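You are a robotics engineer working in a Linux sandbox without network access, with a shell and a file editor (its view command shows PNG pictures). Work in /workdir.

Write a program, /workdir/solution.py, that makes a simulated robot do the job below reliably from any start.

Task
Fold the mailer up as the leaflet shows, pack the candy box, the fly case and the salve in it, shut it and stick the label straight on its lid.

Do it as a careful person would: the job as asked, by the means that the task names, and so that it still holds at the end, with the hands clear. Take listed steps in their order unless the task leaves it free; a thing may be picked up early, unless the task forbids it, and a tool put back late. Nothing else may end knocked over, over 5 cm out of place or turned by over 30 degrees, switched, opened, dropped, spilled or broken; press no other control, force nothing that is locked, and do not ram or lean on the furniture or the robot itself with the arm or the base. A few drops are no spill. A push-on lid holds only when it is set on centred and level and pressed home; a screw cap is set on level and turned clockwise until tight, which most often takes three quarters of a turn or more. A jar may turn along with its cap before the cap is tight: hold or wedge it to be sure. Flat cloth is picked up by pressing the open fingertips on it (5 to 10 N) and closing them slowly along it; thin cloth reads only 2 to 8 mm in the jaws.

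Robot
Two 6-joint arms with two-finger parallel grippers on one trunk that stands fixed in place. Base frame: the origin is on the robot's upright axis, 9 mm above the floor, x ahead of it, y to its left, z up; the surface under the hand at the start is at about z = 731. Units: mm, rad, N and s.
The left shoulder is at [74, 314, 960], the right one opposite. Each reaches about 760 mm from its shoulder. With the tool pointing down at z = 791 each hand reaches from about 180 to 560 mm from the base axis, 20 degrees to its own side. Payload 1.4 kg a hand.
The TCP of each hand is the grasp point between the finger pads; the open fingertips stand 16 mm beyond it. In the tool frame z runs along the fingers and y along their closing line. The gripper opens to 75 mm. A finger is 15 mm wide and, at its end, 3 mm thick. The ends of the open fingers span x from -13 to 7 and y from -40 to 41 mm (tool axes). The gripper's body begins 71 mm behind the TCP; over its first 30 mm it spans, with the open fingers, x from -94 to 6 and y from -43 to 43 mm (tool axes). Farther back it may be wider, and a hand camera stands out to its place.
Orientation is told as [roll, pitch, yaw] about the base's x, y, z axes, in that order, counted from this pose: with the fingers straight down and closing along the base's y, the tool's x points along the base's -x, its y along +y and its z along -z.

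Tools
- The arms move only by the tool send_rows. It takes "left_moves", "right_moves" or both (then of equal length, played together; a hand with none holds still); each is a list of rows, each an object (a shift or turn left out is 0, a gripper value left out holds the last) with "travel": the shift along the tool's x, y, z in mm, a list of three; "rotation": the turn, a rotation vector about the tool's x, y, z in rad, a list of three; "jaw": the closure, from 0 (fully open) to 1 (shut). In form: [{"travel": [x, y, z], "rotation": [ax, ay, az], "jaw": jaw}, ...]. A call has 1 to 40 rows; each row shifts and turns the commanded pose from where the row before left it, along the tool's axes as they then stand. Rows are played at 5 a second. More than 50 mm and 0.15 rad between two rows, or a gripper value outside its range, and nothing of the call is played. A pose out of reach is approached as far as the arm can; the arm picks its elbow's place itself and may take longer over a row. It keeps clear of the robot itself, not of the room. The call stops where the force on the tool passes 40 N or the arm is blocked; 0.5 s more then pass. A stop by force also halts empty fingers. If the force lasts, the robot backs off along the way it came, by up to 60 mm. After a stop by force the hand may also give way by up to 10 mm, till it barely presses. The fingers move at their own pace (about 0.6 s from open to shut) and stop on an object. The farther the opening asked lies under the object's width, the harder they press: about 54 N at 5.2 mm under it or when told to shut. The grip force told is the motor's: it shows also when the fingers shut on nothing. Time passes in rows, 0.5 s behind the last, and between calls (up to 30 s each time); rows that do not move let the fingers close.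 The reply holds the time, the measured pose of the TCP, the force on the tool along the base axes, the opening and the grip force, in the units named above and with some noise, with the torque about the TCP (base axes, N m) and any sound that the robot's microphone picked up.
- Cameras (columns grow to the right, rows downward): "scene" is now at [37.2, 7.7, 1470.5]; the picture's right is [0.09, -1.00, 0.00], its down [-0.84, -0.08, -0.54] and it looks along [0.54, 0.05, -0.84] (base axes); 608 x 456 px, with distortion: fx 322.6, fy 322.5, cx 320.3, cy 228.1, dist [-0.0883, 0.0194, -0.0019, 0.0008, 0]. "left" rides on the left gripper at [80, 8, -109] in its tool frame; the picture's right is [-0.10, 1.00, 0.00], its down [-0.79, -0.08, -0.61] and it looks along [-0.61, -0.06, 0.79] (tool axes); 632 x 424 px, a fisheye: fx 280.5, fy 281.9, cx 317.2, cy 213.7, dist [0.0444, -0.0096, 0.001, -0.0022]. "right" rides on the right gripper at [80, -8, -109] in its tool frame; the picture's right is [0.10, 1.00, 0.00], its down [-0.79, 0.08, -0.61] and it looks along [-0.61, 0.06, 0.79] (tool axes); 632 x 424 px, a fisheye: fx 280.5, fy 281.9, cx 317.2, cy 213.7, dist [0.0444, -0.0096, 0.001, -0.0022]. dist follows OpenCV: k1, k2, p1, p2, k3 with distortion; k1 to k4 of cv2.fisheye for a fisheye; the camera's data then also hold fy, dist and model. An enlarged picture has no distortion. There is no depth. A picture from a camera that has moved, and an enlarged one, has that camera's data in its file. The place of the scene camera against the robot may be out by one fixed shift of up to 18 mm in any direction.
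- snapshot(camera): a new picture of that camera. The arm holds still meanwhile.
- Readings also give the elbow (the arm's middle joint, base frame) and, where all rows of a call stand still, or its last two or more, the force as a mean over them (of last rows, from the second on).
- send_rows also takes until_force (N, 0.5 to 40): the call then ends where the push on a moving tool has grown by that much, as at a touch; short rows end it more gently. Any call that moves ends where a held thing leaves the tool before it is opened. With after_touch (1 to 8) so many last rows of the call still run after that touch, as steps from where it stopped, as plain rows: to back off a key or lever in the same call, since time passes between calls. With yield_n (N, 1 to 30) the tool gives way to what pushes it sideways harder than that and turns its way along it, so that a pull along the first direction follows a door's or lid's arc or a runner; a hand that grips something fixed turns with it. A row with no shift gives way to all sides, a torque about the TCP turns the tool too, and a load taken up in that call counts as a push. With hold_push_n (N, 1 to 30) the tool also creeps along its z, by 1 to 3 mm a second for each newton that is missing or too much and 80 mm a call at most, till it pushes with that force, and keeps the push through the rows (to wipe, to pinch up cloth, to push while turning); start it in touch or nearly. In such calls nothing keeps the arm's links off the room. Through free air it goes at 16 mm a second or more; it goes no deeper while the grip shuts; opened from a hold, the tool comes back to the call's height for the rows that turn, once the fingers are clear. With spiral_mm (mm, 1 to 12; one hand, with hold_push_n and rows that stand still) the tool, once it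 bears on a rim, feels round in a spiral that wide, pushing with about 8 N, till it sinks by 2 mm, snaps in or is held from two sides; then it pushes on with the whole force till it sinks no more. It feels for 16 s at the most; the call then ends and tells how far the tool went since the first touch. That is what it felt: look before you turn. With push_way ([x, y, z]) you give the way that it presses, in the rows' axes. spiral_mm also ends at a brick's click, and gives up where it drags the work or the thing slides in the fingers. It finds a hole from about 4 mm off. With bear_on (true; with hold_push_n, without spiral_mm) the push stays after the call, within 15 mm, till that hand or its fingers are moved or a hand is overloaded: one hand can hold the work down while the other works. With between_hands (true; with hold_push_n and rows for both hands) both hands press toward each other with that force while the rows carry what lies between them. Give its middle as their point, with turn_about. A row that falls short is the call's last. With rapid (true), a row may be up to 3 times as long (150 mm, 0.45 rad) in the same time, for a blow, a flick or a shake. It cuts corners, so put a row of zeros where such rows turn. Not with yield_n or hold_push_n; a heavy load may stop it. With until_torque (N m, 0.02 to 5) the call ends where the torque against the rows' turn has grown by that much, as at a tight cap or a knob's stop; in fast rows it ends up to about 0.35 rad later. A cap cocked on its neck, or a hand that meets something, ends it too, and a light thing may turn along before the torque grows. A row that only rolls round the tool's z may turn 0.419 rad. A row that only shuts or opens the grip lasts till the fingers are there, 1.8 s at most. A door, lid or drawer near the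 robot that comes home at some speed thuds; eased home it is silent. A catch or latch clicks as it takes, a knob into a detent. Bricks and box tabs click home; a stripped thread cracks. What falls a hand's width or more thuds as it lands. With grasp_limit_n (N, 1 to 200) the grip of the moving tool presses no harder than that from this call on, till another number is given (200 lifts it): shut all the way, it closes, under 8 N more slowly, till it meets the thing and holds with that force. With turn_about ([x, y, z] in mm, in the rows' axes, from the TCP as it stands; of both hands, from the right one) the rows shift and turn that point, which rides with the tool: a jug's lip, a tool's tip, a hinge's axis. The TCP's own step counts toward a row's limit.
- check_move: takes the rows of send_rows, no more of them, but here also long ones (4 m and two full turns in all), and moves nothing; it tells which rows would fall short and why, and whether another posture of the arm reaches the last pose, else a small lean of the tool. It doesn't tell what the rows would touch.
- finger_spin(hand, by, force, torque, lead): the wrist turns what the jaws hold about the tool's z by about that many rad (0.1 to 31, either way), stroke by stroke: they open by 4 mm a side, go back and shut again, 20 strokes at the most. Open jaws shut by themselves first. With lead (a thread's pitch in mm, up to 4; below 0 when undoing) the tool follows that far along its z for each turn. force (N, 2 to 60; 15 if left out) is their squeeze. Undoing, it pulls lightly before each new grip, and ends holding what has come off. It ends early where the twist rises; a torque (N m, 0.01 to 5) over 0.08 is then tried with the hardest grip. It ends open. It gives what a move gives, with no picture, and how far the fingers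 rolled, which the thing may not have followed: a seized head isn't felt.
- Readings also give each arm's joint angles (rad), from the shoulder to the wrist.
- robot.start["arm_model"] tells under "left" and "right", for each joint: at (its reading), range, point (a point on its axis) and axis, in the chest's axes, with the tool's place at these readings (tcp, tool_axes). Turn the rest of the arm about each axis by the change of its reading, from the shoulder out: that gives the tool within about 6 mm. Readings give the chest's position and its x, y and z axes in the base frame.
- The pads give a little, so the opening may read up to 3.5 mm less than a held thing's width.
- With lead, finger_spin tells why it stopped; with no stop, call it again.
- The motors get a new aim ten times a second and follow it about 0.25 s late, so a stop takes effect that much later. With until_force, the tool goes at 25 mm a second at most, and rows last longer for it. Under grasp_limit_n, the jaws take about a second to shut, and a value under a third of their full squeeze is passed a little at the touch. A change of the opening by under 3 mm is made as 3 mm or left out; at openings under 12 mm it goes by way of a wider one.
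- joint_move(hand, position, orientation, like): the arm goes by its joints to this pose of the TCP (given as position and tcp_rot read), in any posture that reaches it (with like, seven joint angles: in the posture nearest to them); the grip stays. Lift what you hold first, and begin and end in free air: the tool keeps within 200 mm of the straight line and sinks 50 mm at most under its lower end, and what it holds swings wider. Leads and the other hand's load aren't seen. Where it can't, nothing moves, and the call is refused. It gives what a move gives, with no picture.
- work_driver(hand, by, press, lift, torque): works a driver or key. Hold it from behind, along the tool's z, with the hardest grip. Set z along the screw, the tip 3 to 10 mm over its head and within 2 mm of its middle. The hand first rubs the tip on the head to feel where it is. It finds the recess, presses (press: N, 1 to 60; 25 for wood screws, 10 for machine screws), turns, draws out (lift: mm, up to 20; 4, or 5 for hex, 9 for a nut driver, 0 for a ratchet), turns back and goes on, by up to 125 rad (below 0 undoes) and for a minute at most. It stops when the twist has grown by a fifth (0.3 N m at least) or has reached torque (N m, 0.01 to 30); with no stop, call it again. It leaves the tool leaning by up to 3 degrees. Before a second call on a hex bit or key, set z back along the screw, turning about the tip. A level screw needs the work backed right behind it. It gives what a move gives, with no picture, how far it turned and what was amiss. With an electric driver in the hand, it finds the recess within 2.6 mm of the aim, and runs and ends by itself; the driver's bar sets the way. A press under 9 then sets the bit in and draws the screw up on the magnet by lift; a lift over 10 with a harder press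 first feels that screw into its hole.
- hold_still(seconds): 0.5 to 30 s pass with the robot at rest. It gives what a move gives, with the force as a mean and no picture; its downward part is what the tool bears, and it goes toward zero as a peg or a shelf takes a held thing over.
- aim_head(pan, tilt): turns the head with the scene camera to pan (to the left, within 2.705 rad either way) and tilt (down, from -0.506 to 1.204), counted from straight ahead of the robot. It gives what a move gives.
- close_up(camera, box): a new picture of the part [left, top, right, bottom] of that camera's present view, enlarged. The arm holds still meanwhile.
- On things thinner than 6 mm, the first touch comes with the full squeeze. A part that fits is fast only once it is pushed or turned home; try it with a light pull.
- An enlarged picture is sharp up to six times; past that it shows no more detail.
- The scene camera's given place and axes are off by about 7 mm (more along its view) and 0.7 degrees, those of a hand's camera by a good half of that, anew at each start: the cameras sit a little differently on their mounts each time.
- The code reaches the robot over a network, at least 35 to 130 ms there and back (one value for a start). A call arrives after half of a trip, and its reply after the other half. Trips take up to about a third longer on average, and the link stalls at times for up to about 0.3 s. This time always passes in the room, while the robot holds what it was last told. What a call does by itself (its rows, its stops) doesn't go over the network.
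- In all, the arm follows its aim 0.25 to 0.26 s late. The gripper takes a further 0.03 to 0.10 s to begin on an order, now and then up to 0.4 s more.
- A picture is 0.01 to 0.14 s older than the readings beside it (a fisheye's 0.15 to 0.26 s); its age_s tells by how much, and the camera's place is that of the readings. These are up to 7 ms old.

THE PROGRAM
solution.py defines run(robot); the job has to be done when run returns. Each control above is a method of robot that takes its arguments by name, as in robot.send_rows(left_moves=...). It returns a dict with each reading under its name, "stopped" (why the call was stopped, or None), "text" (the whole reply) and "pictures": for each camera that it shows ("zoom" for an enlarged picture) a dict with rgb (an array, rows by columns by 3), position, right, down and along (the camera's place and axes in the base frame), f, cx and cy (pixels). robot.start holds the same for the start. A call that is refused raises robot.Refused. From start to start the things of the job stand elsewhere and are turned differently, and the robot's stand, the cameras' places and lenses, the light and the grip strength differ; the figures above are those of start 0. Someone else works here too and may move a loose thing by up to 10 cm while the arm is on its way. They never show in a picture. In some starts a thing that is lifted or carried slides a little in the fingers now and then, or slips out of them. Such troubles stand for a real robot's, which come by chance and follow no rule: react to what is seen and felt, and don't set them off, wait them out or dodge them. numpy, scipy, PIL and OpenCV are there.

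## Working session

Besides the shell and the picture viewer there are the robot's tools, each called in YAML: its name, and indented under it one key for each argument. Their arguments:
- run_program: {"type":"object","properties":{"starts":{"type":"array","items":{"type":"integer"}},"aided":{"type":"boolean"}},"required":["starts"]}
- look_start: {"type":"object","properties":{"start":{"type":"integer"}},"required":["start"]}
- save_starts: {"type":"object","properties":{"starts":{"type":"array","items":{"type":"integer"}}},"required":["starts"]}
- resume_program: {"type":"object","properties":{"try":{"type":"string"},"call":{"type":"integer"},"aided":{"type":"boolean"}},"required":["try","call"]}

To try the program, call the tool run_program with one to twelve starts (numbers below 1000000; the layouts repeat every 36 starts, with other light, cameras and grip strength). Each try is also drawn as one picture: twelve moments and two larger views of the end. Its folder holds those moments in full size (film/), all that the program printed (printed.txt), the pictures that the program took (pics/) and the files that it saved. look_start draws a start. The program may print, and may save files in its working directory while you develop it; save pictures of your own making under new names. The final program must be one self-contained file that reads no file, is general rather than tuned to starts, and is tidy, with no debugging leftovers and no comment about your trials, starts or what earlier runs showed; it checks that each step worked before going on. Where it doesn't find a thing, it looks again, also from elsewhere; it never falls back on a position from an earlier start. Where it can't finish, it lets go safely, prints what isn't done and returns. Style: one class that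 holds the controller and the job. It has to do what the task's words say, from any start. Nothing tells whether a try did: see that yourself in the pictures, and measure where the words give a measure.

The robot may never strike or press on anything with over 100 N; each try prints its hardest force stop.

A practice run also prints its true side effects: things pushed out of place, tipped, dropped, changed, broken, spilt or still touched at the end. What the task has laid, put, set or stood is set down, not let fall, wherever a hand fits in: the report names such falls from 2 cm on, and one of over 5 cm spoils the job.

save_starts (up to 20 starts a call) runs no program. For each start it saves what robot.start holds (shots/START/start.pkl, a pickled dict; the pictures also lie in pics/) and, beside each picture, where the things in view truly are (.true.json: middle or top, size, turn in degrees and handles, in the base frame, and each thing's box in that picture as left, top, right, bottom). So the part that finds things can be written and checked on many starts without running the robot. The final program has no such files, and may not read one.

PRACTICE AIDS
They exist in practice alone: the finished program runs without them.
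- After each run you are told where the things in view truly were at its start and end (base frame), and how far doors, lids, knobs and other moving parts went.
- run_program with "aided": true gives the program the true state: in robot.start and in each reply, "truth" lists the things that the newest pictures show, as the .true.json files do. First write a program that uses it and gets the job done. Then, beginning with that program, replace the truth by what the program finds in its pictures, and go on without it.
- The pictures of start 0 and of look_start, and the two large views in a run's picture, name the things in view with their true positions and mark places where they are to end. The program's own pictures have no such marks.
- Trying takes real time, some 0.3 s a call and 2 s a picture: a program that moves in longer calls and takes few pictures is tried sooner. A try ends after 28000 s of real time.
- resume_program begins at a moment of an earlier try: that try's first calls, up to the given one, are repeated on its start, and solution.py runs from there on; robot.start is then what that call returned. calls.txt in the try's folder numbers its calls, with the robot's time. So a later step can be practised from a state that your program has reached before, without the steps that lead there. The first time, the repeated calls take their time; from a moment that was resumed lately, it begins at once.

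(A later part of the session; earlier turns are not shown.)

```bash
cd /workdir && cat c1.py c2.py
```

```text
FRICTION_LAG = np.array([4.5, 13, 9, 10, 8, 8]) / 1000
STIFFNESS = np.array([80, 80, 80, 10, 10, 10.0])
ELBOW_UP = np.array([0, 0.8, 1.4, 0.9, 1.5, 0])
ERROR_SPREAD = np.array([[20, 20, 20, .02, .02, .03], [.01, .02, .02, .04, .04, .08], [0, .001, .002, .006, .006, 0],
                         [0, 0, 0, .004, .004, .002], [4, 4, 4, .01, .01, .01]])
SIDE = {"left": 1, "right": -1}
OTHER = {"left": "right", "right": "left"}
PARK = {h: frame([240, SIDE[h] * 400, 1000], DOWN) for h in HANDS}
UP = np.array([0, 0, 1.0])
END = (0, 0, TIP)
FLAT_END = (0, -3, TIP)
CORNER = (7, 0, TIP)
FAR_TIP = (7, 22, TIP)
FINGERTIPS = [[6.5, -39.3, TIP], [6.5, 39.3, TIP]]
# Views of the flat blank for a hand's camera: tilt and place.
VIEWS = [((0, 0, 0), (-50, 30, 170)), ((-35, 20, 10), (-60, 100, 130)), ((-10, 42, 0), (-60, 150, 125)),
         ((15, 35, 25), (-130, 80, 125)), ((20, 0, 30), (-160, 0, 125)), ((45, 10, 5), (-60, -20, 125)),
         ((60, -8, -8), (-10, 130, 125)), ((90, 28, 0), (-30, 170, 125)), ((90, 10, 30), (-110, 60, 125)),
         ((130, 25, 15), (-20, 90, 140))]
MIDDLE = (38.6, 0, 0)
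# Small panels, on which a fingertip has the best hold of the flat blank.
SPOTS = np.array([(x, s * y, 0) for x, y in ((-78, 112), (0, 128), (78, 112), (165, 105)) for s in (1, -1)])
SLIDE_TILTS = [(50, 25, 12), (10, 22, 8), (90, 15, 20), (10, 10, 0), (-30, 10, 0), (120, 12, 12), (-45, 8, 20)]
FETCH_TILT = (45, 50, 18)
CLAMP_TILT = (0, 0, 50)
DAB_TILT = (90, 45, 5)
SHUT = {"lid": 90, "tuck": 90}
LABEL_PLACE = (1.5, -20, 60)
LABEL_DROOP = 5
GRIP = frame([-4, 0, 3], turn([0, 1, 0], -10) @ DOWN) @ frame([-7, 0, -TIP])
# The roll of a side: the outer and the inner wall's angles, how far up the finger bears, the opening, the lean.
ROLL = [(60, 35, 38, 54, 15), (80, 45, 38, 62, 15), (92, 55, 40, 72, 15), (92, 80, 43, 72, 18), (92, 86, 44, 54, 18),
        (92, 100, 45, 54, 15), (92, 120, 46, 48, 10), (91, 135, 46, 40, 5), (90, 150, 46, 30, 0)]
# What each part of the work asks of the mailer's place: the room that card and hands take up round it (as balls),
# the least x and y for the arms' reach, and the best heading.
FOR_BLANK = (np.vstack([np.c_[RIM[::6], np.zeros(len(RIM[::6]))],
                        [(67, 269, 82, 20), (57, 301, 146, 20), (144, 215, 235, 13), (125, 268, 255, 13), (85, 160, 55, 20),
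                         (-125, -190, 80, 25), (49, -155, 53, 20), (181, -181, 59, 13), (249, -211, 89, 13), (97, -216, 114, 13),
                         (-46, 270, 106, 20), (-216, 166, 74, 20)]]), (440, -20), 0)
FOR_RIGHT = (np.vstack([string((-110, -150, 10), (70, -190, 10), 25, 3),
                        [(0, -110, 0, 25), (55, 95, 0, 0), (65, 130, 120, 0), (16, 150, 111, 20), (101, -64, 103, 13),
                         (136, -123, 237, 36), (-195, 100, 100, 20)]]), (435, 40), 8)
FOR_TUCK = (np.vstack([string((-115, -244, 112), (-175, -247, 130), 45, 2), [(66, -151, 57, 20)], FOR_RIGHT[0][3:]]), (435, 40), 8)
FOR_EARS = (np.vstack([string((-40, -225, 10), (40, -215, 10), 20, 2), [(40, -268, 82, 20), (-160, -215, 90, 20)], FOR_RIGHT[0][:6]]), (420, 0), 8)
FOR_LEFT = (np.array([(102, 217, 194, 13), (65, 303, 149, 20), (63, 275, 128, 20), (80, 130, 110, 10), (-60, -115, 95, 15),
                      (55, 95, 0, 0), (55, -95, 0, 0), (-55, -95, 0, 0), (55, -130, 90, 0), (-195, -100, 100, 20)]), (425, -20), 4)
# The things to pack: the width across the grip, and where each is to lie in the mailer.
GOODS = {"candy box": (48, (12, -26, 1.5)), "salve": (49, (12, 43, 1.5)), "fly case": (36, (10, 0, 18.5))}


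def lean(yaw=0.0, left=0.0, ahead=0.0):
    """Tool axes: fingers down, turned by yaw, then swung to point to the left and ahead (degrees)."""
    return turn([1, 0, 0], left) @ turn([0, 1, 0], -ahead) @ turn(UP, yaw) @ DOWN


def heading(T):
    return float(np.degrees(np.arctan2(T[1, 0], T[0, 0])))


def apart(A, B):
    """The longest way that a point of the flat blank has to go from one frame to the other."""
    return np.linalg.norm(put(A, RIM) - put(B, RIM), axis=1).max()


def shortfall(lacks):
    """One measure for several demands, each of which lacks so many mm (or is met, below zero)."""
    return np.linalg.norm(np.maximum(lacks, 0), axis=0)


def steps(a, b, step=15):
    return np.linspace(a, b, 2 + int(abs(b - a) / step))[1:]


def polar(hinge, angle, r, off=0.0):
    """(outward, up) of a point r along a flap at this angle, off behind its inner face."""
    c, s = np.cos(np.radians(angle)), np.sin(np.radians(angle))
    return hinge + r * c + off * s, 1.5 + r * s - off * c


def rolled(outer, angle, r, off=0.0):
    """A point r along a side's inner wall that stands at this angle on the raised outer wall, off behind it."""
    return np.array([0, *np.add(polar(93.3, outer, 62), polar(0, angle, r, off))]) - (0, 0, 3)


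def row(start, end):
    step = inv(start) @ end
    return {"travel": step[:3, 3].tolist(), "rotation": rotvec(step).tolist()}


def drawn_back(pose, distance):
    """The tool's frame, moved off half upward and half along the fingers, but never away from the robot."""
    x, y, z = UP - pose[:3, 2]
    return frame(distance * unit([min(x, 0), y, z])) @ pose


class Packer:
    """Leads the two soft arms and does the job with them. A step that cannot be done raises RuntimeError."""

    def __init__(self, robot):
        self.robot = robot
        self.state = robot.start
        self.arm = {h: arm_model(robot.start, h) for h in HANDS}
        self.sent = {h: self.reading(h) for h in HANDS}
        self.lag = dict.fromkeys(HANDS, FRICTION_LAG)
        self.stay()
        self.adrift = True
        self.clicks = 0
        self.level = self.box = self.work = np.eye(4)
        self.scene = self.table = self.leaflet = self.feeder = None
        self.folds = dict.fromkeys(NAMES[1:], 0.0)
        self.locked = set()
        self.packing, self.packed = False, []

    # The arms

    def reading(self, hand):
        R = Rot.from_euler("xyz", self.state[hand + "_tcp_rot"]).as_matrix()
        return frame(self.state[hand + "_position"], R @ DOWN)

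    def motors(self, hand):
        return inverse(self.arm[hand], self.reading(hand), np.array(self.state[hand + "_joint angles"])[JOINTS])[0]

    def tool(self, hand):
        push = -np.array(self.state[hand + "_wrist_force"]) * self.push[hand].any()
        return true_tool(self.arm[hand], self.motors(hand), push)

    def opening(self, hand):
        return self.state[hand + "_gripper_width"]

    def solve(self, hand, goal, q, push=None):
        """Motor angles that bring the real tool to goal, and the miss in mm."""
        arm = self.arm[hand]
        for _ in range(4):
            before = q
            q, miss = inverse(arm, goal @ inv(true_tool(arm, q, push)) @ forward(arm, q)[0], q)
            if np.abs(q - before).max() < 0.02:
                break
        return q, miss

    def reaches(self, hand, path):
        """Whether the robot would take the hand through these frames without falling short."""
        q, aims = self.q[hand], [self.sent[hand]]
        for goal in path:
            q = self.solve(hand, goal, q)[0]
            aims.append(forward(self.arm[hand], q)[0])
        return "every row is in reach" in self.robot.check_move(**{hand + "_moves": list(map(row, aims, aims[1:]))})["text"]

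    def move(self, paths, speed=150, jaw=None, push=None, rest=0, **options):
        """Lead the hands along their lists of frames, together. push: the forces (N, work frame) to end each leg with."""
        paths = {h: p if isinstance(p, list) else [p] for h, p in paths.items()}
        jaw, push = jaw or {}, push or {}
        legs = max([len(p) for p in paths.values()] + [1])
        for h in [*jaw, *push]:
            paths.setdefault(h, [self.goal[h]] * legs)
        forces = {h: np.broadcast_to(push.get(h, (0, 0, 0)), (legs, 3)) @ self.work[:3, :3].T for h in paths}
        plan = {h: [] for h in paths}
        for leg in range(legs):
            gaps = [inv(self.goal[h]) @ path[leg] for h, path in paths.items()]
            count = 1 + int(max(max(np.linalg.norm(D[:3, 3]) / (speed / 5),
                                    np.linalg.norm(rotvec(D)) / min(0.13, speed / 400)) for D in gaps))
            for h, path in paths.items():
                first, force = self.goal[h], self.push[h]
                for t in np.arange(1, count + 1) / count:
                    self.goal[h] = between(first, path[leg], t)
                    self.push[h] = force + t * (forces[h][leg] - force)
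                    q = self.solve(h, self.goal[h], self.q[h], self.push[h])[0]
                    self.way[h] = np.clip(self.way[h] + (q - self.q[h]) / 0.003, -1, 1)
                    self.trim[h] *= np.exp(-np.abs(q - self.q[h]) / 0.05)
                    self.q[h] = q
                    plan[h].append(self.aim(h))
        self.play(plan, jaw, rest, **options)

    def aim(self, hand):
        """The pose to command so that the motors come to self.q, against friction and the wanted push."""
        arm, q = self.arm[hand], self.q[hand]
        give = forward(arm, q)[1][:3].T @ self.push[hand] / 1000 / STIFFNESS
        return forward(arm, np.clip(q + self.lag[hand] * self.way[hand] + self.trim[hand] + give, *arm["range"].T))[0]

    def play(self, plan, jaw, rest=0, **options):
        """Send the rows that lead through the planned poses; go on after a slip or a row that falls a little short."""
        count = len(next(iter(plan.values()))) + rest
        poses = [{h: plan[h][min(k, len(plan[h]) - 1)] if h in plan else self.sent[h] for h in HANDS} for k in range(count)]
        hands, breaks = list(plan), 0
        while poses:
            rows, trail = {h: [] for h in hands}, []
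            for index, aims in enumerate(poses):
                gaps = [inv(self.sent[h]) @ aims[h] for h in hands]
                parts = 1 + int(max(max(np.linalg.norm(D[:3, 3]) / 49, np.linalg.norm(rotvec(D)) / 0.148) for D in gaps))
                for left in range(parts, 0, -1):
                    before, self.sent = self.sent, {h: between(self.sent[h], aims[h], 1 / left) for h in HANDS}
                    trail.append((index, self.sent))
                    for h in hands:
                        rows[h].append(row(before[h], self.sent[h]))
            for h, opening in jaw.items():
                rows[h][0]["jaw"] = float(np.clip(1 - opening / 75, 0, 1))
            try:
                self.state = self.robot.send_rows(**{h + "_moves": r[:40] for h, r in rows.items()}, **options)
            except self.robot.Refused as refusal:
                self.state = {**self.state, "stopped": str(refusal), "text": ""}
            self.clicks += "heard: click" in self.state["text"]
            stop = self.state["stopped"] or ""
            why = stop or "".join(re.findall(r".*out of reach.*", self.state["text"]))
            played = min(int(re.search(r"row (\d+)|$", why).group(1) or 40), len(trail))
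            index, self.sent = trail[played - 1]
            if stop:
                self.sent = {h: self.reading(h) for h in HANDS}
            if why:
                self.adrift, hands, breaks = True, HANDS, breaks + 1
                short = int(re.search(r"short by (\d+)|$", why).group(1) or 99)
                if breaks > 40 or short > 30 and "left the tool" not in stop:
                    self.stay()
                    raise RuntimeError("a move was cut short: " + why)
            poses = poses[index + (not stop):]

    def stay(self):
        """Drop what was planned, and go on from where the arms are."""
        self.q = {h: self.motors(h) for h in HANDS}
        self.goal = {h: true_tool(self.arm[h], self.q[h]) for h in HANDS}
        self.way, self.trim, self.push = ({h: np.zeros(n) for h in HANDS} for n in (6, 6, 3))

    def settle(self, hand):
        """Take out what friction has left between the goal and the tool, in free air."""
        for _ in range(4):
            if np.linalg.norm(self.tool(hand)[:3, 3] - self.goal[hand][:3, 3]) < 1.2:
                return
            gap = self.q[hand] - self.motors(hand)
            back = (gap * self.way[hand] < 0) & (np.abs(gap) > 0.0015)
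            self.trim[hand] = np.where(back, 0, self.trim[hand] + 0.8 * gap)
            self.way[hand] = np.where(back, 0.8 * np.sign(gap), self.way[hand])
            self.play({hand: [self.aim(hand)]}, {})

    def anchor(self):
        """A stop leaves the commanded poses unknown; in free air, a move by the joints fixes them again."""
        for h in HANDS if self.adrift else ():
            pose = self.aim(h)
            angles = Rot.from_matrix(pose[:3, :3] @ DOWN).as_euler("xyz")
            self.state = self.robot.joint_move(hand=h, position=pose[:3, 3].tolist(), orientation=angles.tolist(),
                                               like=self.state[h + "_joint angles"])
            self.sent[h] = pose
        self.adrift = False

    def wait(self, seconds):
        self.state = self.robot.hold_still(seconds=seconds)
        self.clicks += "heard: click" in self.state["text"]

    def let_go(self):
        """Break off: open the jaws a little where they are, and wide on the way up, as springy card would cling to them."""
        for _ in range(3):
            with suppress(RuntimeError):
                self.move({}, jaw={h: self.opening(h) + 25 for h in HANDS}, grasp_limit_n=200)
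                self.move({h: frame(15 * UP) @ self.goal[h] for h in HANDS}, 20, dict.fromkeys(HANDS, 75), rest=3)
                self.withdraw()
                return
        raise RuntimeError("the hands do not come clear")

    def way_home(self, hand):
        """Frames that lead up from the work to the parking place: straight, or by the joints where the wrist would jam."""
        clear = drawn_back(self.goal[hand], max(self.box[2, 3] + 120 - self.goal[hand][2, 3], 20))
        way = [between(clear, PARK[hand], t) for t in steps(0, 1, 0.11)]
        first = q = self.solve(hand, clear, self.q[hand])[0]
        for pose in way:
            q, miss = self.solve(hand, pose, q)
            if miss > 15:
                home = self.solve(hand, PARK[hand], ELBOW_UP)[0]
                way = [true_tool(self.arm[hand], first + t * (home - first)) for t in steps(0, 1, 0.11)]
                self.note('home by joints', hand, first)
                break
        return [frame(10 * UP) @ self.goal[hand], clear, *way]

    def withdraw(self, *hands):
        """Take the hands off the work and out of the head's view."""
        away = [h for h in hands or HANDS if not np.allclose(self.goal[h], PARK[h], atol=0.01)]
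        if away:
            self.move({h: self.way_home(h) for h in away}, 220)

    def pose(self, hand, point, tilt=(0, 0, 0), tip=END):
        """The tool's frame with its point tip at a point of the work frame; tilt is yaw, inward and ahead.

        All three are written for the left hand and mirrored for the right."""
        s = SIDE[hand]
        return (self.work @ frame(np.multiply(point, [1, s, 1]), lean(-s * tilt[0], -s * tilt[1], tilt[2]))
                @ frame(np.multiply(tip, [-1, -s, -1])))

    def tip(self, hand, tip=END):
        mirror = [1, SIDE[hand], 1]
        return put(inv(self.work) @ self.tool(hand), np.multiply(tip, mirror)) * mirror

    def go(self, hand, points, tilt=(0, 0, 0), tip=END, speed=120, push=(0, 0, 0), jaw=None, rest=0, **options):
        points = np.atleast_2d(points)
        poses = [self.pose(hand, p, t, tip) for p, t in zip(points, np.broadcast_to(tilt, points.shape))]
        self.move({hand: poses}, speed, None if jaw is None else {hand: jaw},
                  {hand: np.multiply(push, [1, SIDE[hand], 1])}, rest, **options)

    def come(self, hand, points, tilt=(0, 0, 0), tip=END, jaw=0):
        """Come in fast to the first point, and more slowly through the others."""
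        tilts = np.broadcast_to(tilt, np.shape(points))
        self.go(hand, points[0], tilts[0], tip, 220, jaw=jaw)
        self.go(hand, points[1:], tilts[1:], tip)

    def press(self, hand, x, y, tilt, force=20):
        """Come down on the card and pin it to the table with the fingertips."""
        above = (x, y, 0) + 110 * unit(UP - lean(0, -tilt[1], tilt[2])[:, 2])
        self.come(hand, [above, (x, y, 30), (x, y, 15)], tilt)
        self.pin(hand, x, y, tilt, force)

    def pin(self, hand, x, y, tilt, force=20):
        self.go(hand, [(x, y, z) for z in (5, 1.5, 1.5, 1.5)], tilt, speed=25, push=np.outer([0, 4, force / 2, force], -UP))

    def hold(self, hand, force=17):
        self.press(hand, -8, 33, (0, 17, 22), force)

    def sweep(self, hand, place, angles, tilt, force=0.0, speed=70, rest=0):
        """Lead the fingertips through place(angle) at tilt(angle), pushing along their way."""
        ahead = np.sign(angles[-1] - angles[0])
        pushes = [force * unit(place(a + ahead) - place(a)) for a in angles]
        self.go(hand, [place(a) for a in angles], [tilt(a) for a in angles], END, speed, pushes, rest=rest)

    def give(self, hand, way):
        """How many mm a newton pushes the tool back along this way of the work frame."""
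        lever = forward(self.arm[hand], self.q[hand])[1][:3].T @ self.work[:3, :3] @ np.multiply(way, [1, SIDE[hand], 1])
        return float(np.sum(lever**2 / STIFFNESS)) / 1000

    def rub(self, tracks, tilts):
        """Set the fingertips on something that lies on the table, and draw it along their tracks of points."""
        def poses(k, *heights):
            return {h: [self.pose(h, track[k] + z * UP, tilts[h]) for z in heights] for h, track in tracks.items()}
        forces, last = dict.fromkeys(tracks, 3.0), len(next(iter(tracks.values()))) - 1
        self.move(poses(0, 110, 14), 200, dict.fromkeys(tracks, 0))
        self.move(poses(0, 0), 25, push=dict.fromkeys(tracks, -3 * UP))
        for k in [*range(1, last + 1), last]:
            ways = {h: unit(track[k] - track[k - 1] + 1e-6) for h, track in tracks.items()}
            self.move(poses(k, 0), 60, push={h: forces[h] * ways[h] * [1, SIDE[h], 1] - 3 * UP for h in tracks})
            for h, track in tracks.items():
                forces[h] = np.clip(forces[h] + (track[k] - self.tip(h)) @ ways[h] / self.give(h, ways[h]), 0, 7)
        self.move(poses(last, 4, 60), 150)

    def bend(self, hand, place, angles, tilt, force=3.0, most=9.0, way=None):
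        """Lead the fingertips through place(angle) step by step, pushing as hard as it takes to keep up."""
        least = 0.7 * force
        for angle in angles:
            along = unit(way(angle) if way else place(angle + 1) - place(angle))
            for _ in range(4):
                self.go(hand, place(angle), tilt(angle), END, 70, force * along)
                lag, before = (place(angle) - self.tip(hand)) @ along, force
                force = np.clip(force + 0.8 * lag / self.give(hand, along), least, most)
                if lag < (3 if angle == angles[-1] else 5) or before == most:
                    break

    # Seeing

    def look(self, point, radius):
        """An enlarged picture of the head's camera round a point; pic["T"] maps the world into it."""
        P = put(self.scene["T"], point)
        u, v = project(self.scene, P)
        half = max(radius * self.scene["f"] / P[2], 38)
        height, width = self.scene["rgb"].shape[:2]
        box = np.clip([u - half * 4 / 3, v - half, u + half * 4 / 3, v + half], 0, [width, height] * 2)
        pic = dict(self.robot.close_up(camera="scene", box=[int(b) for b in box])["pictures"]["zoom"])
        pic["T"] = inv(self.level @ camera_frame(pic))
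        return pic

    def overview(self):
        self.scene = dict(self.robot.snapshot(camera="scene")["pictures"]["scene"])
        self.scene["T"] = inv(self.level @ camera_frame(self.scene))
        return self.scene

    def find_blank(self):
        """Find the flat blank. As it lies level, it also tells how the head's camera really sits."""
        self.move({h: [frame([240, self.goal[h][1, 3], 1000], DOWN), PARK[h]] for h in HANDS}, 220)
        self.anchor()
        for pan, tilt in ((0.08, 1.05), (0.3, 0.9), (-0.2, 0.9)):
            self.state = self.robot.aim_head(pan=pan, tilt=tilt)
            T = self.overview()["T"]
            rough = inv(T) @ match_outline(self.scene, T @ frame([420, 0, 741]), range(0, 360, 5), 300)
            pic = self.look(put(rough, [50, 0, 0]), 240)
            T, good, _ = fit_outline(pic, pic["T"] @ rough)
            if good > 100:
                box = inv(pic["T"]) @ T
                self.box = frame(box[:3, 3], turn(UP, heading(box)))
                self.level = self.box @ inv(box)
                self.scene["T"] = self.scene["T"] @ inv(self.level)
                return
        raise RuntimeError("the flat mailer is not to be seen")

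    def find_room(self):
        self.table = find_table(self.overview(), put(self.box, MIDDLE))
        self.leaflet = find_leaflet(self.scene, self.table)

    def survey(self, expected):
        """Measure where the mailer is and how its panels stand; expected holds the folds that should have changed."""
        spreads = {name: max(abs(angle - self.folds[name]) + 30, 45) for name, angle in expected.items()}
        flat = {name: 0.0 for name, angle in self.folds.items() if abs(angle) < 8}
        spreads = np.array([0] + [spreads.get(name, 0.5 if name in self.locked else 2 if name in flat else 20) for name in NAMES[1:]])
        # The step may also have changed nothing, but that takes more evidence.
        guesses = {(0, *{**self.folds, **flat, **change}.values(), 0, 0): doubt for change, doubt in (({}, 8), (expected, 0))}
        # While the back wall is low, the lid's weight may tip the base up.
        backs = self.folds["back"], expected.get("back", 0)
        tips = range(0, 29, 4) if backs[0] < 33 and max(backs) > 5 else [0]
        for shift, swing, enough in ((40, 12, 0.7), (150, 50, 0.7), (260, 60, 0.55)):
            pic = self.look(put(self.box, (25, 0, 50)), shift + (90 if "right top" in self.locked else 145))
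            fits = [(doubt, *fit_shape(pic, pic["T"] @ self.box @ across(51.5, -tip), np.array(guess), spreads, shift, swing))
                    for tip in tips for guess, doubt in guesses.items()]
            shape, found = max(fits, key=lambda fit: fit[1] - fit[0])[2:]
            if found > enough:
                self.box = self.work = self.box @ frame([*shape[-2:], 0], turn(UP, shape[0]))
                self.folds = dict(zip(NAMES[1:], shape[1:-2]))
                return
        raise RuntimeError("the mailer is not to be seen as it should be")

    def calibrate(self, hand):
        """Find the arm's errors from views of the flat blank through the hand's own camera."""
        arm, views, pics, lags = self.arm[hand], [], [], []
        self.work = frame(put(self.box, MIDDLE))
        for tilt, place in VIEWS:
            goal = self.pose(hand, place, tilt, (0, 0, 0))
            back = unit((arm["point"][0] - goal[:3, 3]) * [1, 1, 0])
            goals = (frame(nearer * back) @ goal for nearer in (0, 40, -40, 80, -80, 120, -120, 160, -160))
            goal = next((g for g in goals if self.room(hand, g) > 15 and self.reaches(hand, [g])), None)
            if goal is None:
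                continue
            with suppress(RuntimeError):
                self.move({hand: goal}, 220, rest=1)
            if self.adrift:
                self.withdraw()
                self.anchor()
                continue
            lags.append(self.lag[hand] + (self.q[hand] - self.motors(hand)) * self.way[hand])
            pic = dict(self.robot.snapshot(camera=hand)["pictures"][hand])
            pic["mount"] = inv(self.reading(hand)) @ camera_frame(pic)
            pics.append(pic)
            T, good, found = fit_outline(pic, match_outline(pic, inv(camera_frame(pic)) @ self.box, range(-9, 10, 3), 60))
            if good > 70 and good > 0.85 * found:
                views.append((self.motors(hand), self.box @ inv(T)))
        self.withdraw()
        if len(views) < 5:
            return False
        self.lag[hand] = np.median(lags, 0)
        mount = between(pics[0]["mount"], pics[-1]["mount"], 0.5)
        tips = find_fingertips(pics, put(inv(mount), FINGERTIPS))

        def miss(x):
            e = x.reshape(5, 6) * ERROR_SPREAD
            K = mount @ small(e[4])
            out = [x * 0.6, (project(pics[0], put(inv(K), FINGERTIPS)) - tips).ravel() * 1.5]
            for q, C in views:
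                E = K @ inv(C) @ true_tool(arm, q, error=e)
                out += [E[:3, 3], rotvec(E) * 200]
            return np.concatenate(out)
        fit = least_squares(miss, np.zeros(30), loss="soft_l1", f_scale=1.5, max_nfev=25)
        arm["error"] = fit.x.reshape(5, 6) * ERROR_SPREAD
        arm["mount"] = mount @ small(arm["error"][4])
        self.goal[hand] = true_tool(arm, self.q[hand])
        before = self.box
        self.survey({})
        self.note(hand, 'cal', len(views), fit.fun[30:34], '%.2f' % fit.fun[34:].std(), '%.1f' % apart(before, self.box))
        return fit.fun[34:].std() < 2 and apart(before, self.box) < 4

    def recentre(self):
        """Shift the world, which the head's camera has set, to where the two arms have it."""
        point = self.box[:3, 3]
        shift = frame(point - np.mean([put(small(arm["error"][0]), point) for arm in self.arm.values()], 0))
        self.note('recentre', shift[:3, 3], self.truth.get('mailer', {}).get('centre', point) - point)
        self.level, self.box = shift @ self.level, shift @ self.box
        self.W = shift @ self.__dict__.get('W', shift)  # DEV
        for h in HANDS:
            self.arm[h]["error"][0, :3] += shift[:3, 3]
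            self.goal[h] = shift @ self.goal[h]

    def hand_view(self, hand):
        pic = dict(self.robot.snapshot(camera=hand)["pictures"][hand])
        pic["T"] = inv(self.tool(hand) @ self.arm[hand]["mount"])
        return pic

    def patch_near(self, pic, name, point, half, lift=0.0, slack=14):
        return find_patch(pic, name, frame([*point[:2], self.box[2, 3] + PATCHES[name][1] + lift]), (half, half), slack)

    def find(self, name):
        """Where a thing lies on the table: as the head sees it, or else as a hand does from above its side of the table."""
        hand = "right" if name == "label" else "left"
        middle = put(inv(self.table), self.leaflet[:3, 3])[1] + (-430 if name == "label" else 70)
        area = self.table @ frame([200, middle, PATCHES[name][1]]), (260, 260 if name == "label" else 400)
        rough = find_patch(self.overview(), name, *area, 20)
        found = None if rough is None else self.patch_near(self.look(rough[:3, 3], 80), name, rough[:3, 3], 80)
        for x, y in ((230, 400), (330, 500), (380, 280), (330, 100)):
            if found is not None:
                break
            self.move({hand: frame([x, SIDE[hand] * y, 1000], DOWN)}, 220, {hand: 75}, rest=1)
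            found = find_patch(self.hand_view(hand), name, *area)
        if found is None:
            raise RuntimeError(f"the {name} is not to be seen")
        return found

    def inset(self, points):
        """How far these points lie inside the table, which reaches at least as far back as the leaflet."""
        x = put(inv(self.table), points)[..., 0]
        return np.minimum(x, put(inv(self.table) @ self.leaflet, (130, 0, 0))[0] - x)

    def obstacles(self, robot=True, mailer=True):
        """The blocks that the arms keep clear of: each one's frame, half sizes and height."""
        blocks = []
        if robot:
            blocks += [(frame([0, 0, 875]), (160, 450), 0)]
            blocks += [(frame(arm["point"][0] * [1, 1, 0]), (50, 50), 1060) for arm in self.arm.values()]
        if self.leaflet is not None:
            blocks += [(self.leaflet @ frame([65, 210, 0]), (65 - top / 5, 210), top + 60) for top in (0, 60, 120, 190)]
        if self.feeder is not None:
            blocks += [(self.feeder @ frame([34, 0, 0]), (72, 60), 3)]
        if mailer and self.packing:
            blocks += [(self.box, (55, 95), 60), (self.box @ frame([54, 0, 0]), (4, 130), 160), (self.box @ frame([54, 0, 0]), (4, 80), 212)]
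        return blocks

    def clearance(self, balls, **which):
        gaps = []
        for T, halves, top in self.obstacles(**which):
            P = put(inv(T), balls[..., :3])
            P[..., :2] = np.abs(P[..., :2])
            beyond = P - (*halves, top)
            gaps.append(np.linalg.norm(np.maximum(beyond, 0), axis=-1) + np.minimum(beyond.max(-1), 0) - balls[..., 3])
        return np.min(gaps, (0, -1))

    def room(self, hand, pose):
        """By how many mm the arm, fingertips aside, clears the obstacles at this pose; below zero where it does not reach."""
        q, miss = self.solve(hand, pose, ELBOW_UP)
        balls = arm_balls(self.arm[hand], q)
        return -50 - miss if miss > 1 else self.clearance(balls[np.linalg.norm(balls[:, :3] - pose[:3, 3], axis=1) > 35])
```

```bash
cd /workdir && cat c3.py
```

```text
    # Folding the body

    def achieve(self, panel, least, expected, step, *arguments, tries=5):
        """Repeat a step, with a fresh look after each go, until a panel stands at this angle at least."""
        while self.angle(panel) < least:
            if not tries:
                raise RuntimeError(f"the mailer's {panel} stays at {self.angle(panel):.0f} degrees")
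            tries -= 1
            self.attempt(expected, step, *arguments)

    def attempt(self, expected, step, *arguments):
        """Do a step, clear the hands and see what has come of it; expected holds the folds that it is to change."""
        self.work = self.box
        try:
            step(*arguments)
            self.withdraw()
        except RuntimeError:
            self.let_go()
        self.anchor()
        self.survey(expected)

    def angle(self, panel):
        """A panel's fold; for an inner wall, the sum of the two folds above the outer wall."""
        return self.folds[panel] + (self.folds[panel.replace("inner", "top")] if "inner" in panel else 0)

    def on_inner(self, hand, r, off=0.0):
        outer = self.folds[hand + " outer"]
        return rolled(outer, outer + self.angle(hand + " inner"), r, off)

    def raise_inner(self, hand):
        """Lift a side's flat inner wall by rubbing up along its edge, then fold it over so that it stays upright."""
        hinge, length = 151.3, 62.2
        if self.folds["back"] > 50:
            self.hold(OTHER[hand])
        else:
            self.press(OTHER[hand], 0, 0, (60, 40, 5))
        self.go(hand, (-25, 220, 120), speed=220, jaw=0)
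        if self.angle(hand + " inner") < 20:
            edge, angles = hinge + length, [10, 22, 36, 50]
            self.go(hand, [(-25, edge + 5, 25), (-25, edge + 4.5, 6)], tip=FLAT_END, speed=80)
            self.go(hand, (-25, edge + 3.5, -0.5), tip=FLAT_END, speed=20, push=(0, 0, -1))
            self.go(hand, (-25, edge, -0.5), tip=FLAT_END, speed=6, push=(0, -7, 0))
            self.go(hand, [(-25, *polar(hinge, a, length, 2)) for a in angles], np.outer(angles, (0, -0.2, 0)), FLAT_END, 50,
                    [(0, *np.subtract(polar(0, a, -6.5, -min(2.5, a / 6)), (0, 1.5))) for a in angles], rest=8)
            self.go(hand, [(-25, *polar(hinge, 50, length + d, 2)) for d in (0, 20)], (0, -10, 0), FLAT_END, 60)
        angles = steps(70, 130)
        path = [(hinge + length + 8, 25), (hinge + length + 5, 5)]
        path += [(y, max(z - 16, 5)) for y, z in (polar(hinge, a, length, 3) for a in (20, 35, 50, 65))]
        path += [polar(hinge, a, length - 13, 3) for a in angles]
        push = [(0, 0, 0)] * 3 + [(0, -1.25, 0)] * 3 + [2.5 * turn([1, 0, 0], a)[:, 2] for a in angles]
        self.go(hand, [(-10, y, z) for y, z in path], (0, 0, 24), FLAT_END, 70, push, rest=17)
        self.go(hand, (-25, 190, 100), (0, 0, 24))

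    def crease_wall(self, end):
        """Pin the front (-1) or back (1) wall and tip the base up by the raised inner wall, to start that crease."""
        grip = self.on_inner("left", 34) + (-17, -2, 0)
        pin, leans, most = ((80, 40, 5), (-8, -15, -22, -29), 55) if end < 0 else ((90, 40, 10), (50, 43, 36, 29), 48)

        def place(a):
            return put(across(51.5 * end, -a), grip)

        def tilt(a):
            return 0, 0, first - end * a

        def ease(ahead):
            poses = self.pose("left", grip, (0, 0, ahead)), self.pose("left", place(most) + (25 * end, 0, 0), (0, 0, ahead - end * most))
            return min(20, *(self.room("left", pose) for pose in poses))
        first = max(leans, key=ease)
        self.note('first', first, round(ease(first)))
        self.press("right", 72 * end, 0, pin)
        self.come("left", [grip + (-10, 20, 90), grip], tilt(0), jaw=55)
        self.go("left", grip, tilt(0), jaw=0, rest=3)
        self.sweep("left", place, steps(0, most, 8), tilt, 4, 60, 15)
        self.go("left", place(0.45 * most), tilt(0.45 * most), speed=60)
        self.go("right", [(72 * end, 0, 4), (55 * end, 10, 70)], pin, speed=60)
        self.go("left", [grip + 10 * UP, grip], [tilt(8), tilt(0)], speed=60)
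        self.go("left", grip, tilt(0), jaw=50, rest=1)

    def bend_front(self):
        """Fold the front wall far over, so that it springs back to upright."""
        def wall(a):
            (x1, z1), (x2, z2), t = polar(51.5, a, 57.5, 8), polar(51.5, a, 44, 5), np.clip((a - 55) / 25, 0, 1)
            return (1 - t) * np.array([-x1, 62, max(z1 - 12, 9)]) + t * np.array([-x2, 62, z2])

        def way(a):
            return turn([0, 1, 0], max(a, 55))[:, 2]
        tilt = (90, 25, 15)
        self.press("left", 28, 0, (25, 25, 8))
        self.come("right", [(-115, 90, 100), (-120, 62, 30), (-118, 62, 9)], tilt)
        self.bend("right", wall, steps(20, 80), lambda a: tilt, way=way)
        self.bend("right", wall, steps(80, 152), lambda a: tilt, 5, 12, way)
        self.wait(8)
        self.go("right", [wall(a) for a in steps(150, 60)] + [(-95, 62, 100)], tilt)

    @staticmethod
    def behind_lid(a, x=228, y=55):
        return put(across(51.5, a), (x, y, -np.interp(a, [20, 120], [22, 6])))

    @staticmethod
    def lid_tilt(a):
        return 0, 45, np.interp(a, [20, 60, 140], [32, 28, 0])

    def reach_behind_lid(self, hand):
        a = max(self.folds["back"] - 10, 15)
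        place, tilt = self.behind_lid(a), self.lid_tilt(a)
        steep = 0, np.interp(a, [15, 28], [25, 45]), tilt[2]
        way = [(min(place[0], 60), 170, place[2] + 70), place + (0, 45, 40), place + (0, 45, 0), place]
        self.come(hand, way, [tilt, steep, steep, tilt])
        return a

    def leave_lid(self, hand, a, down_to):
        self.sweep(hand, self.behind_lid, steps(a, down_to), self.lid_tilt, speed=110)
        self.go(hand, self.behind_lid(down_to) + (0, 110, 30), self.lid_tilt(down_to))

    def lift_back(self):
        """Fold the back wall up, with the lid for a lever; first level the base, which the lid's weight may have tipped."""
        self.come("left", [(22, 25, 110), (28, 0, 30), (24, 3, 10)], (25, 25, 8))
        self.pin("left", 0, 20, (5, 8, 26))
        self.bend("right", self.behind_lid, steps(self.reach_behind_lid("right"), 81), self.lid_tilt, 1.5, 4)
        self.wait(3)
        self.leave_lid("right", 81, 36)

    def bend_back(self):
        """Fold the back wall far over; the last of it by a push on the wall itself, which spares the lid's crease."""
        grip, tilt, xs = self.on_inner("left", 34) + (-15, 0, 0), (0, 30, 5), np.array([190, 160, 130, 112, 100])
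        self.come("left", [grip + (-25, 25, 90), grip], (0, 15, 20), jaw=50)
        self.go("left", grip, (0, 15, 20), jaw=0, rest=3)
        self.bend("right", self.behind_lid, steps(self.reach_behind_lid("right"), 136), self.lid_tilt, 1.5, 3)
        self.go("right", [self.behind_lid(134, x, 50) for x in xs], tilt, speed=50, push=np.outer(-320 / (xs - 51.5), UP))
        self.bend("right", lambda a: self.behind_lid(a, 100, 50), [142, 150], lambda a: tilt, 7, 12, lambda a: (-0.3, 0, -1))
        self.wait(8)
        self.go("right", [self.behind_lid(134, x, 50) for x in (100, 130, 170, 228)], tilt, speed=80)
        self.leave_lid("right", 134, 78)
        self.go("left", grip, (0, 15, 20), jaw=50, rest=1)

    def fold_ear(self, hand, end):
        """Sweep the front (-1) or back (1) ear in, and far enough beyond for it to stay."""
        def arc(e):
            c, s = np.cos(np.radians(e)), np.sin(np.radians(e))
            return np.array([end * (53 - 37 * s + 5 * c), 90 + 37 * c + 10 * s, np.interp(e, [20, 70], [11, 20])])

        def tilt(e):
            if end > 0:
                return 120, np.interp(e, [0, 90], [35, 25]), np.interp(e, [0, 90], [27, 22])
            swung = np.interp(e, [50, 120], [1, 0]) if self.locked else 0
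            return 90 + 38 * swung, 32 - 5 * swung, np.interp(e, [50, 110], [20, 3])
        wall = "back" if end > 0 else "front"
        ear, sag = self.folds[f"{hand} {wall} ear"], max(0.5 * (84 - self.folds[wall]), 0)
        self.hold(OTHER[hand])
        if end > 0 and ear < -20:
            # An ear that points backward hides behind the wing, and is first fetched out from the side.
            behind = np.array([69 + sag - 46 * np.sin(np.radians(ear)), arc(ear)[1] + 2, 30])
            self.come(hand, behind + [(-10, 80, 80), (0, 35, 30), (0, 0, 0)], FETCH_TILT)
            self.bend(hand, lambda e: arc(e) + 19 * UP, steps(ear, 28), lambda e: FETCH_TILT, 1, 4)
            self.go(hand, (40, 170, 100), FETCH_TILT)
            ear = -8
        out = max(-0.8 * ear, 0) + sag
        way_in = [(20, 170, 120), (72 + out, 160, 75), (82 + out, 128, 11)] if end > 0 else [(-95 - out, 160, 110), (-75 - out, 128, 11)]
        self.come(hand, way_in, np.add(tilt(0), (0, 0, 0.6 * out * (end > 0))))
        self.bend(hand, arc, [0, 20, 40, 60], tilt, 1, 5)
        self.bend(hand, arc, np.linspace(83, 152 if self.locked else 155 + 4 * end, 4), tilt, 1.5, 5)
        self.wait(4)
        self.go(hand, [(6, 75, 24), (-2, 110, 30), (0, 125, 75)] if end > 0 else [(-6, 75, 24), (0, 75, 80), (0, 135, 95)], tilt(150))

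    def nudge_walls(self, hand):
        """Push the front and back walls upright again, as folding the ears leans them outward."""
        self.press(OTHER[hand], -14, 33, (0, 17, 22), 14)
        self.reach_behind_lid(hand)
        self.go(hand, [self.behind_lid(a, 236, 58) for a in (82, 93)], (0, 45, 24), speed=60, push=(-0.7, 0, 0), rest=3)
        self.leave_lid(hand, 93, 78)
        tilt = (90, 35, 20)
        self.go(hand, (-40, 160, 170), tilt)
        self.go(hand, [(-80, 80, 100), (-76, 72, 42)], tilt)
        self.go(hand, (-53, 72, 42), tilt, speed=40, push=(2, 0, 0), rest=3)
        self.go(hand, [(-72, 72, 42), (-80, 100, 130)], tilt)

    def pull_side(self, hand):
        """Pull the outer wall upright by the inner one and hold it there, so that it stays half up."""
        grip, outer = self.on_inner(hand, 38), self.folds[hand + " outer"]
        self.hold(OTHER[hand], 12)
        self.come(hand, [grip + (-30, 25, 90), grip], (0, 15, 20), jaw=50)
        self.go(hand, grip, (0, 15, 20), jaw=0, rest=3)
        self.bend(hand, lambda a: rolled(a, min(75 + a / 3, 90), 38), steps(outer, 94, 20), lambda a: (0, max(15 - a / 3, 0), 22), 3, 5)
        self.wait(4)
        self.go(hand, rolled(55, 80, 38), (0, 10, 22))
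        self.go(hand, rolled(55, 80, 38), (0, 10, 22), jaw=30)
        self.go(hand, rolled(55, 80, 80), (0, 15, 25))

    def roll_side(self, hand):
        """With the open jaws astride the side, roll its inner wall over the ears and squeeze the two walls together."""
        start = self.on_inner(hand, 40, 14)
        self.hold(OTHER[hand], 12)
        self.come(hand, [start + (0, 20, 55), start], (0, 15, 28), (0, -27, TIP), 54)
        for outer, inner, r, jaw, inward in ROLL:
            self.go(hand, rolled(outer, outer + inner, r, 4), (0, inward, 28), (0, -jaw / 2, TIP), 50, jaw=jaw)
        self.go(hand, (0, 89.5, 18), (0, 0, 28), speed=30, jaw=0, rest=12)
        self.go(hand, [(0, 85, 20), (0, 80, 45), (0, 90, 80), (0, 150, 110)], (0, 5, 28), speed=60, jaw=75)

    def crease_top(self, hand):
        """Push the arched side upright by its ridge and press the ridge flat, which starts its second crease."""
        def ridge(outer, r=63):
            return np.array([0, *polar(93.3, outer + 4, r)]) - 1.5 * UP
        outer = self.folds[hand + " outer"]
        self.hold(OTHER[hand], 12)
        self.come(hand, [ridge(outer - 5, 140), ridge(outer, 75)], (90, 35, 20))
        self.settle(hand)
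        self.go(hand, ridge(outer), (90, 35, 20), speed=30, push=(0, -1, -1.5))
        self.go(hand, [ridge(a) for a in np.linspace(outer, 90, 4)[1:]], [(90, inward, 20) for inward in (32, 26, 20)],
                speed=30, push=[(0, -2.5, -2), (0, -2.5, -3), (0, -3, -4)])
        self.go(hand, (0, 89, 60), (90, 15, 20), speed=30, push=(0, -2, -10))
        self.withdraw(OTHER[hand])
        self.go(hand, (0, 89, 60), (90, -5, 20), speed=30, push=(0, -2.5, -15), rest=35)
        self.go(hand, [(0, 89, 61), (0, 105, 75), (0, 150, 110)], (90, 5, 20), speed=50)

    def seat_tab(self, hand):
        """Roll the side shut again and stroke it down between the fingers, till its tab finds the slot."""
        outer, tilt = self.folds[hand + " outer"], (0, 0, 28)
        self.hold(OTHER[hand], 8)
        self.come(hand, [(-10, *polar(93.3, outer + 8, 120, 14)), (0, *polar(93.3, outer, 56, 11))], (0, 30, 28), (0, 30, TIP), 60)
        self.go(hand, [(0, *polar(93.3, a, 47, 2)) for a in steps(outer, 92)], (0, 30, 28), (0, 30, TIP), 50, (0, -2, 0))
        for z, jaw, inward in ((47, 50, 12), (35, 46, 5), (25, 36, 0), (22, 22, 0)):
            self.go(hand, (0, 92, z), (0, inward, 28), (0, jaw / 2, TIP), 40, jaw=jaw)
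        self.go(hand, (0, 90, 32), tilt, speed=30, jaw=14, rest=2)
        for _ in range(3):
            self.go(hand, (0, 90, 40), tilt, speed=30, jaw=14)
            self.go(hand, (0, 90, 40), tilt, jaw=10, rest=3)
            self.go(hand, (0, 90, 14), tilt, speed=20, push=(0, 0, -3), rest=3)
            self.go(hand, (0, 90, 14), tilt, jaw=16, rest=3)
            self.go(hand, (0, 90, 40), tilt, speed=30)
            self.go(hand, (0, 90, 40), tilt, jaw=0, rest=5, grasp_limit_n=3)
            for force in (4, 8, 12, 16):
                if not self.clicks and self.tip(hand)[2] > 28:
                    self.go(hand, (0, 90, self.tip(hand)[2] - 4), tilt, speed=30, push=(0, 0, -force), rest=2)
            self.go(hand, (0, 90, self.tip(hand)[2]), tilt, speed=30, push=(0, 0, -1), rest=1)
            self.go(hand, (0, 90, self.tip(hand)[2]), tilt, jaw=15, rest=2, grasp_limit_n=200)
            if self.clicks:
                break
        self.go(hand, (0, 88, 30), tilt, jaw=70, rest=3)
        self.go(hand, [(0, 88, 80), (0, 120, 110)], tilt)

    def press_top(self, hand, most):
        """Press a rolled side home from above."""
        self.come(hand, [(0, 120, 120), (0, 89, 72)], (90, 0, 20))
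        self.settle(hand)
        for force in (2, *steps(2, most, 6)):
            self.go(hand, (0, 89, 60), (90, 0, 20), speed=30, push=(0, 0, -force), rest=2)
        self.go(hand, [(0, 89, 65), (0, 89, 90)], (90, 0, 20))

    def fold_side(self, hand):
        outer, top, inner = (f"{hand} {wall}" for wall in ("outer", "top", "inner"))
        self.achieve(inner, 50, {inner: 68}, self.raise_inner, hand)
        for end, ear in ((1, hand + " back ear"), (-1, hand + " front ear")):
            self.achieve(ear, 75, {ear: 90}, self.fold_ear, hand, end)
        if self.locked:
            self.place_box(FOR_RIGHT)
        else:
            self.attempt({}, self.nudge_walls, hand)
        self.achieve(outer, 35, {outer: 52, inner: 25}, self.pull_side, hand)
        self.clicks = 0
        self.achieve(inner, 68, {outer: 52, top: 32, inner: 74}, self.roll_side, hand)
        for count, force in enumerate((14, 22, 22, 25, 25, 25)):
            if self.folds[outer] < 80:
                if min(self.folds["front"], self.folds["back"]) < 84:
                    self.attempt({}, self.nudge_walls, hand)
                self.attempt({outer: 52, top: 50, inner: 68}, self.crease_top, hand)
            if self.folds[outer] < 80 or count > 1:
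                self.clicks = 0
                self.attempt({outer: 90, top: 85, inner: 94}, self.seat_tab, hand)
            if self.folds[outer] > 80:
                self.attempt({outer: 90, top: 87, inner: 92}, self.press_top, hand, force)
                if self.clicks and self.folds[outer] > 80:
                    shut = ["front", "back", outer, top, inner, hand + " back ear", hand + " front ear"]
                    self.folds.update(dict.fromkeys(shut, 89.5))
                    self.locked.update(shut)
                    return
        raise RuntimeError(f"the tab of the mailer's {hand} side does not click")

    def fold_walls(self):
        self.achieve("left inner", 50, {"left inner": 68}, self.raise_inner, "left")
        self.achieve("front", 15, {"front": 25}, self.crease_wall, -1)
        self.achieve("back", 13, {"back": 20}, self.crease_wall, 1)
        front, back = ({wall: 87, f"left {wall} ear": -10, f"right {wall} ear": -10} for wall in ("front", "back"))
        self.achieve("front", 60, front, self.bend_front)
        self.achieve("back", 30, {"back": 39}, self.lift_back)
        self.achieve("front", 82, front, self.bend_front)
        self.achieve("back", 83, back, self.bend_back)
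```

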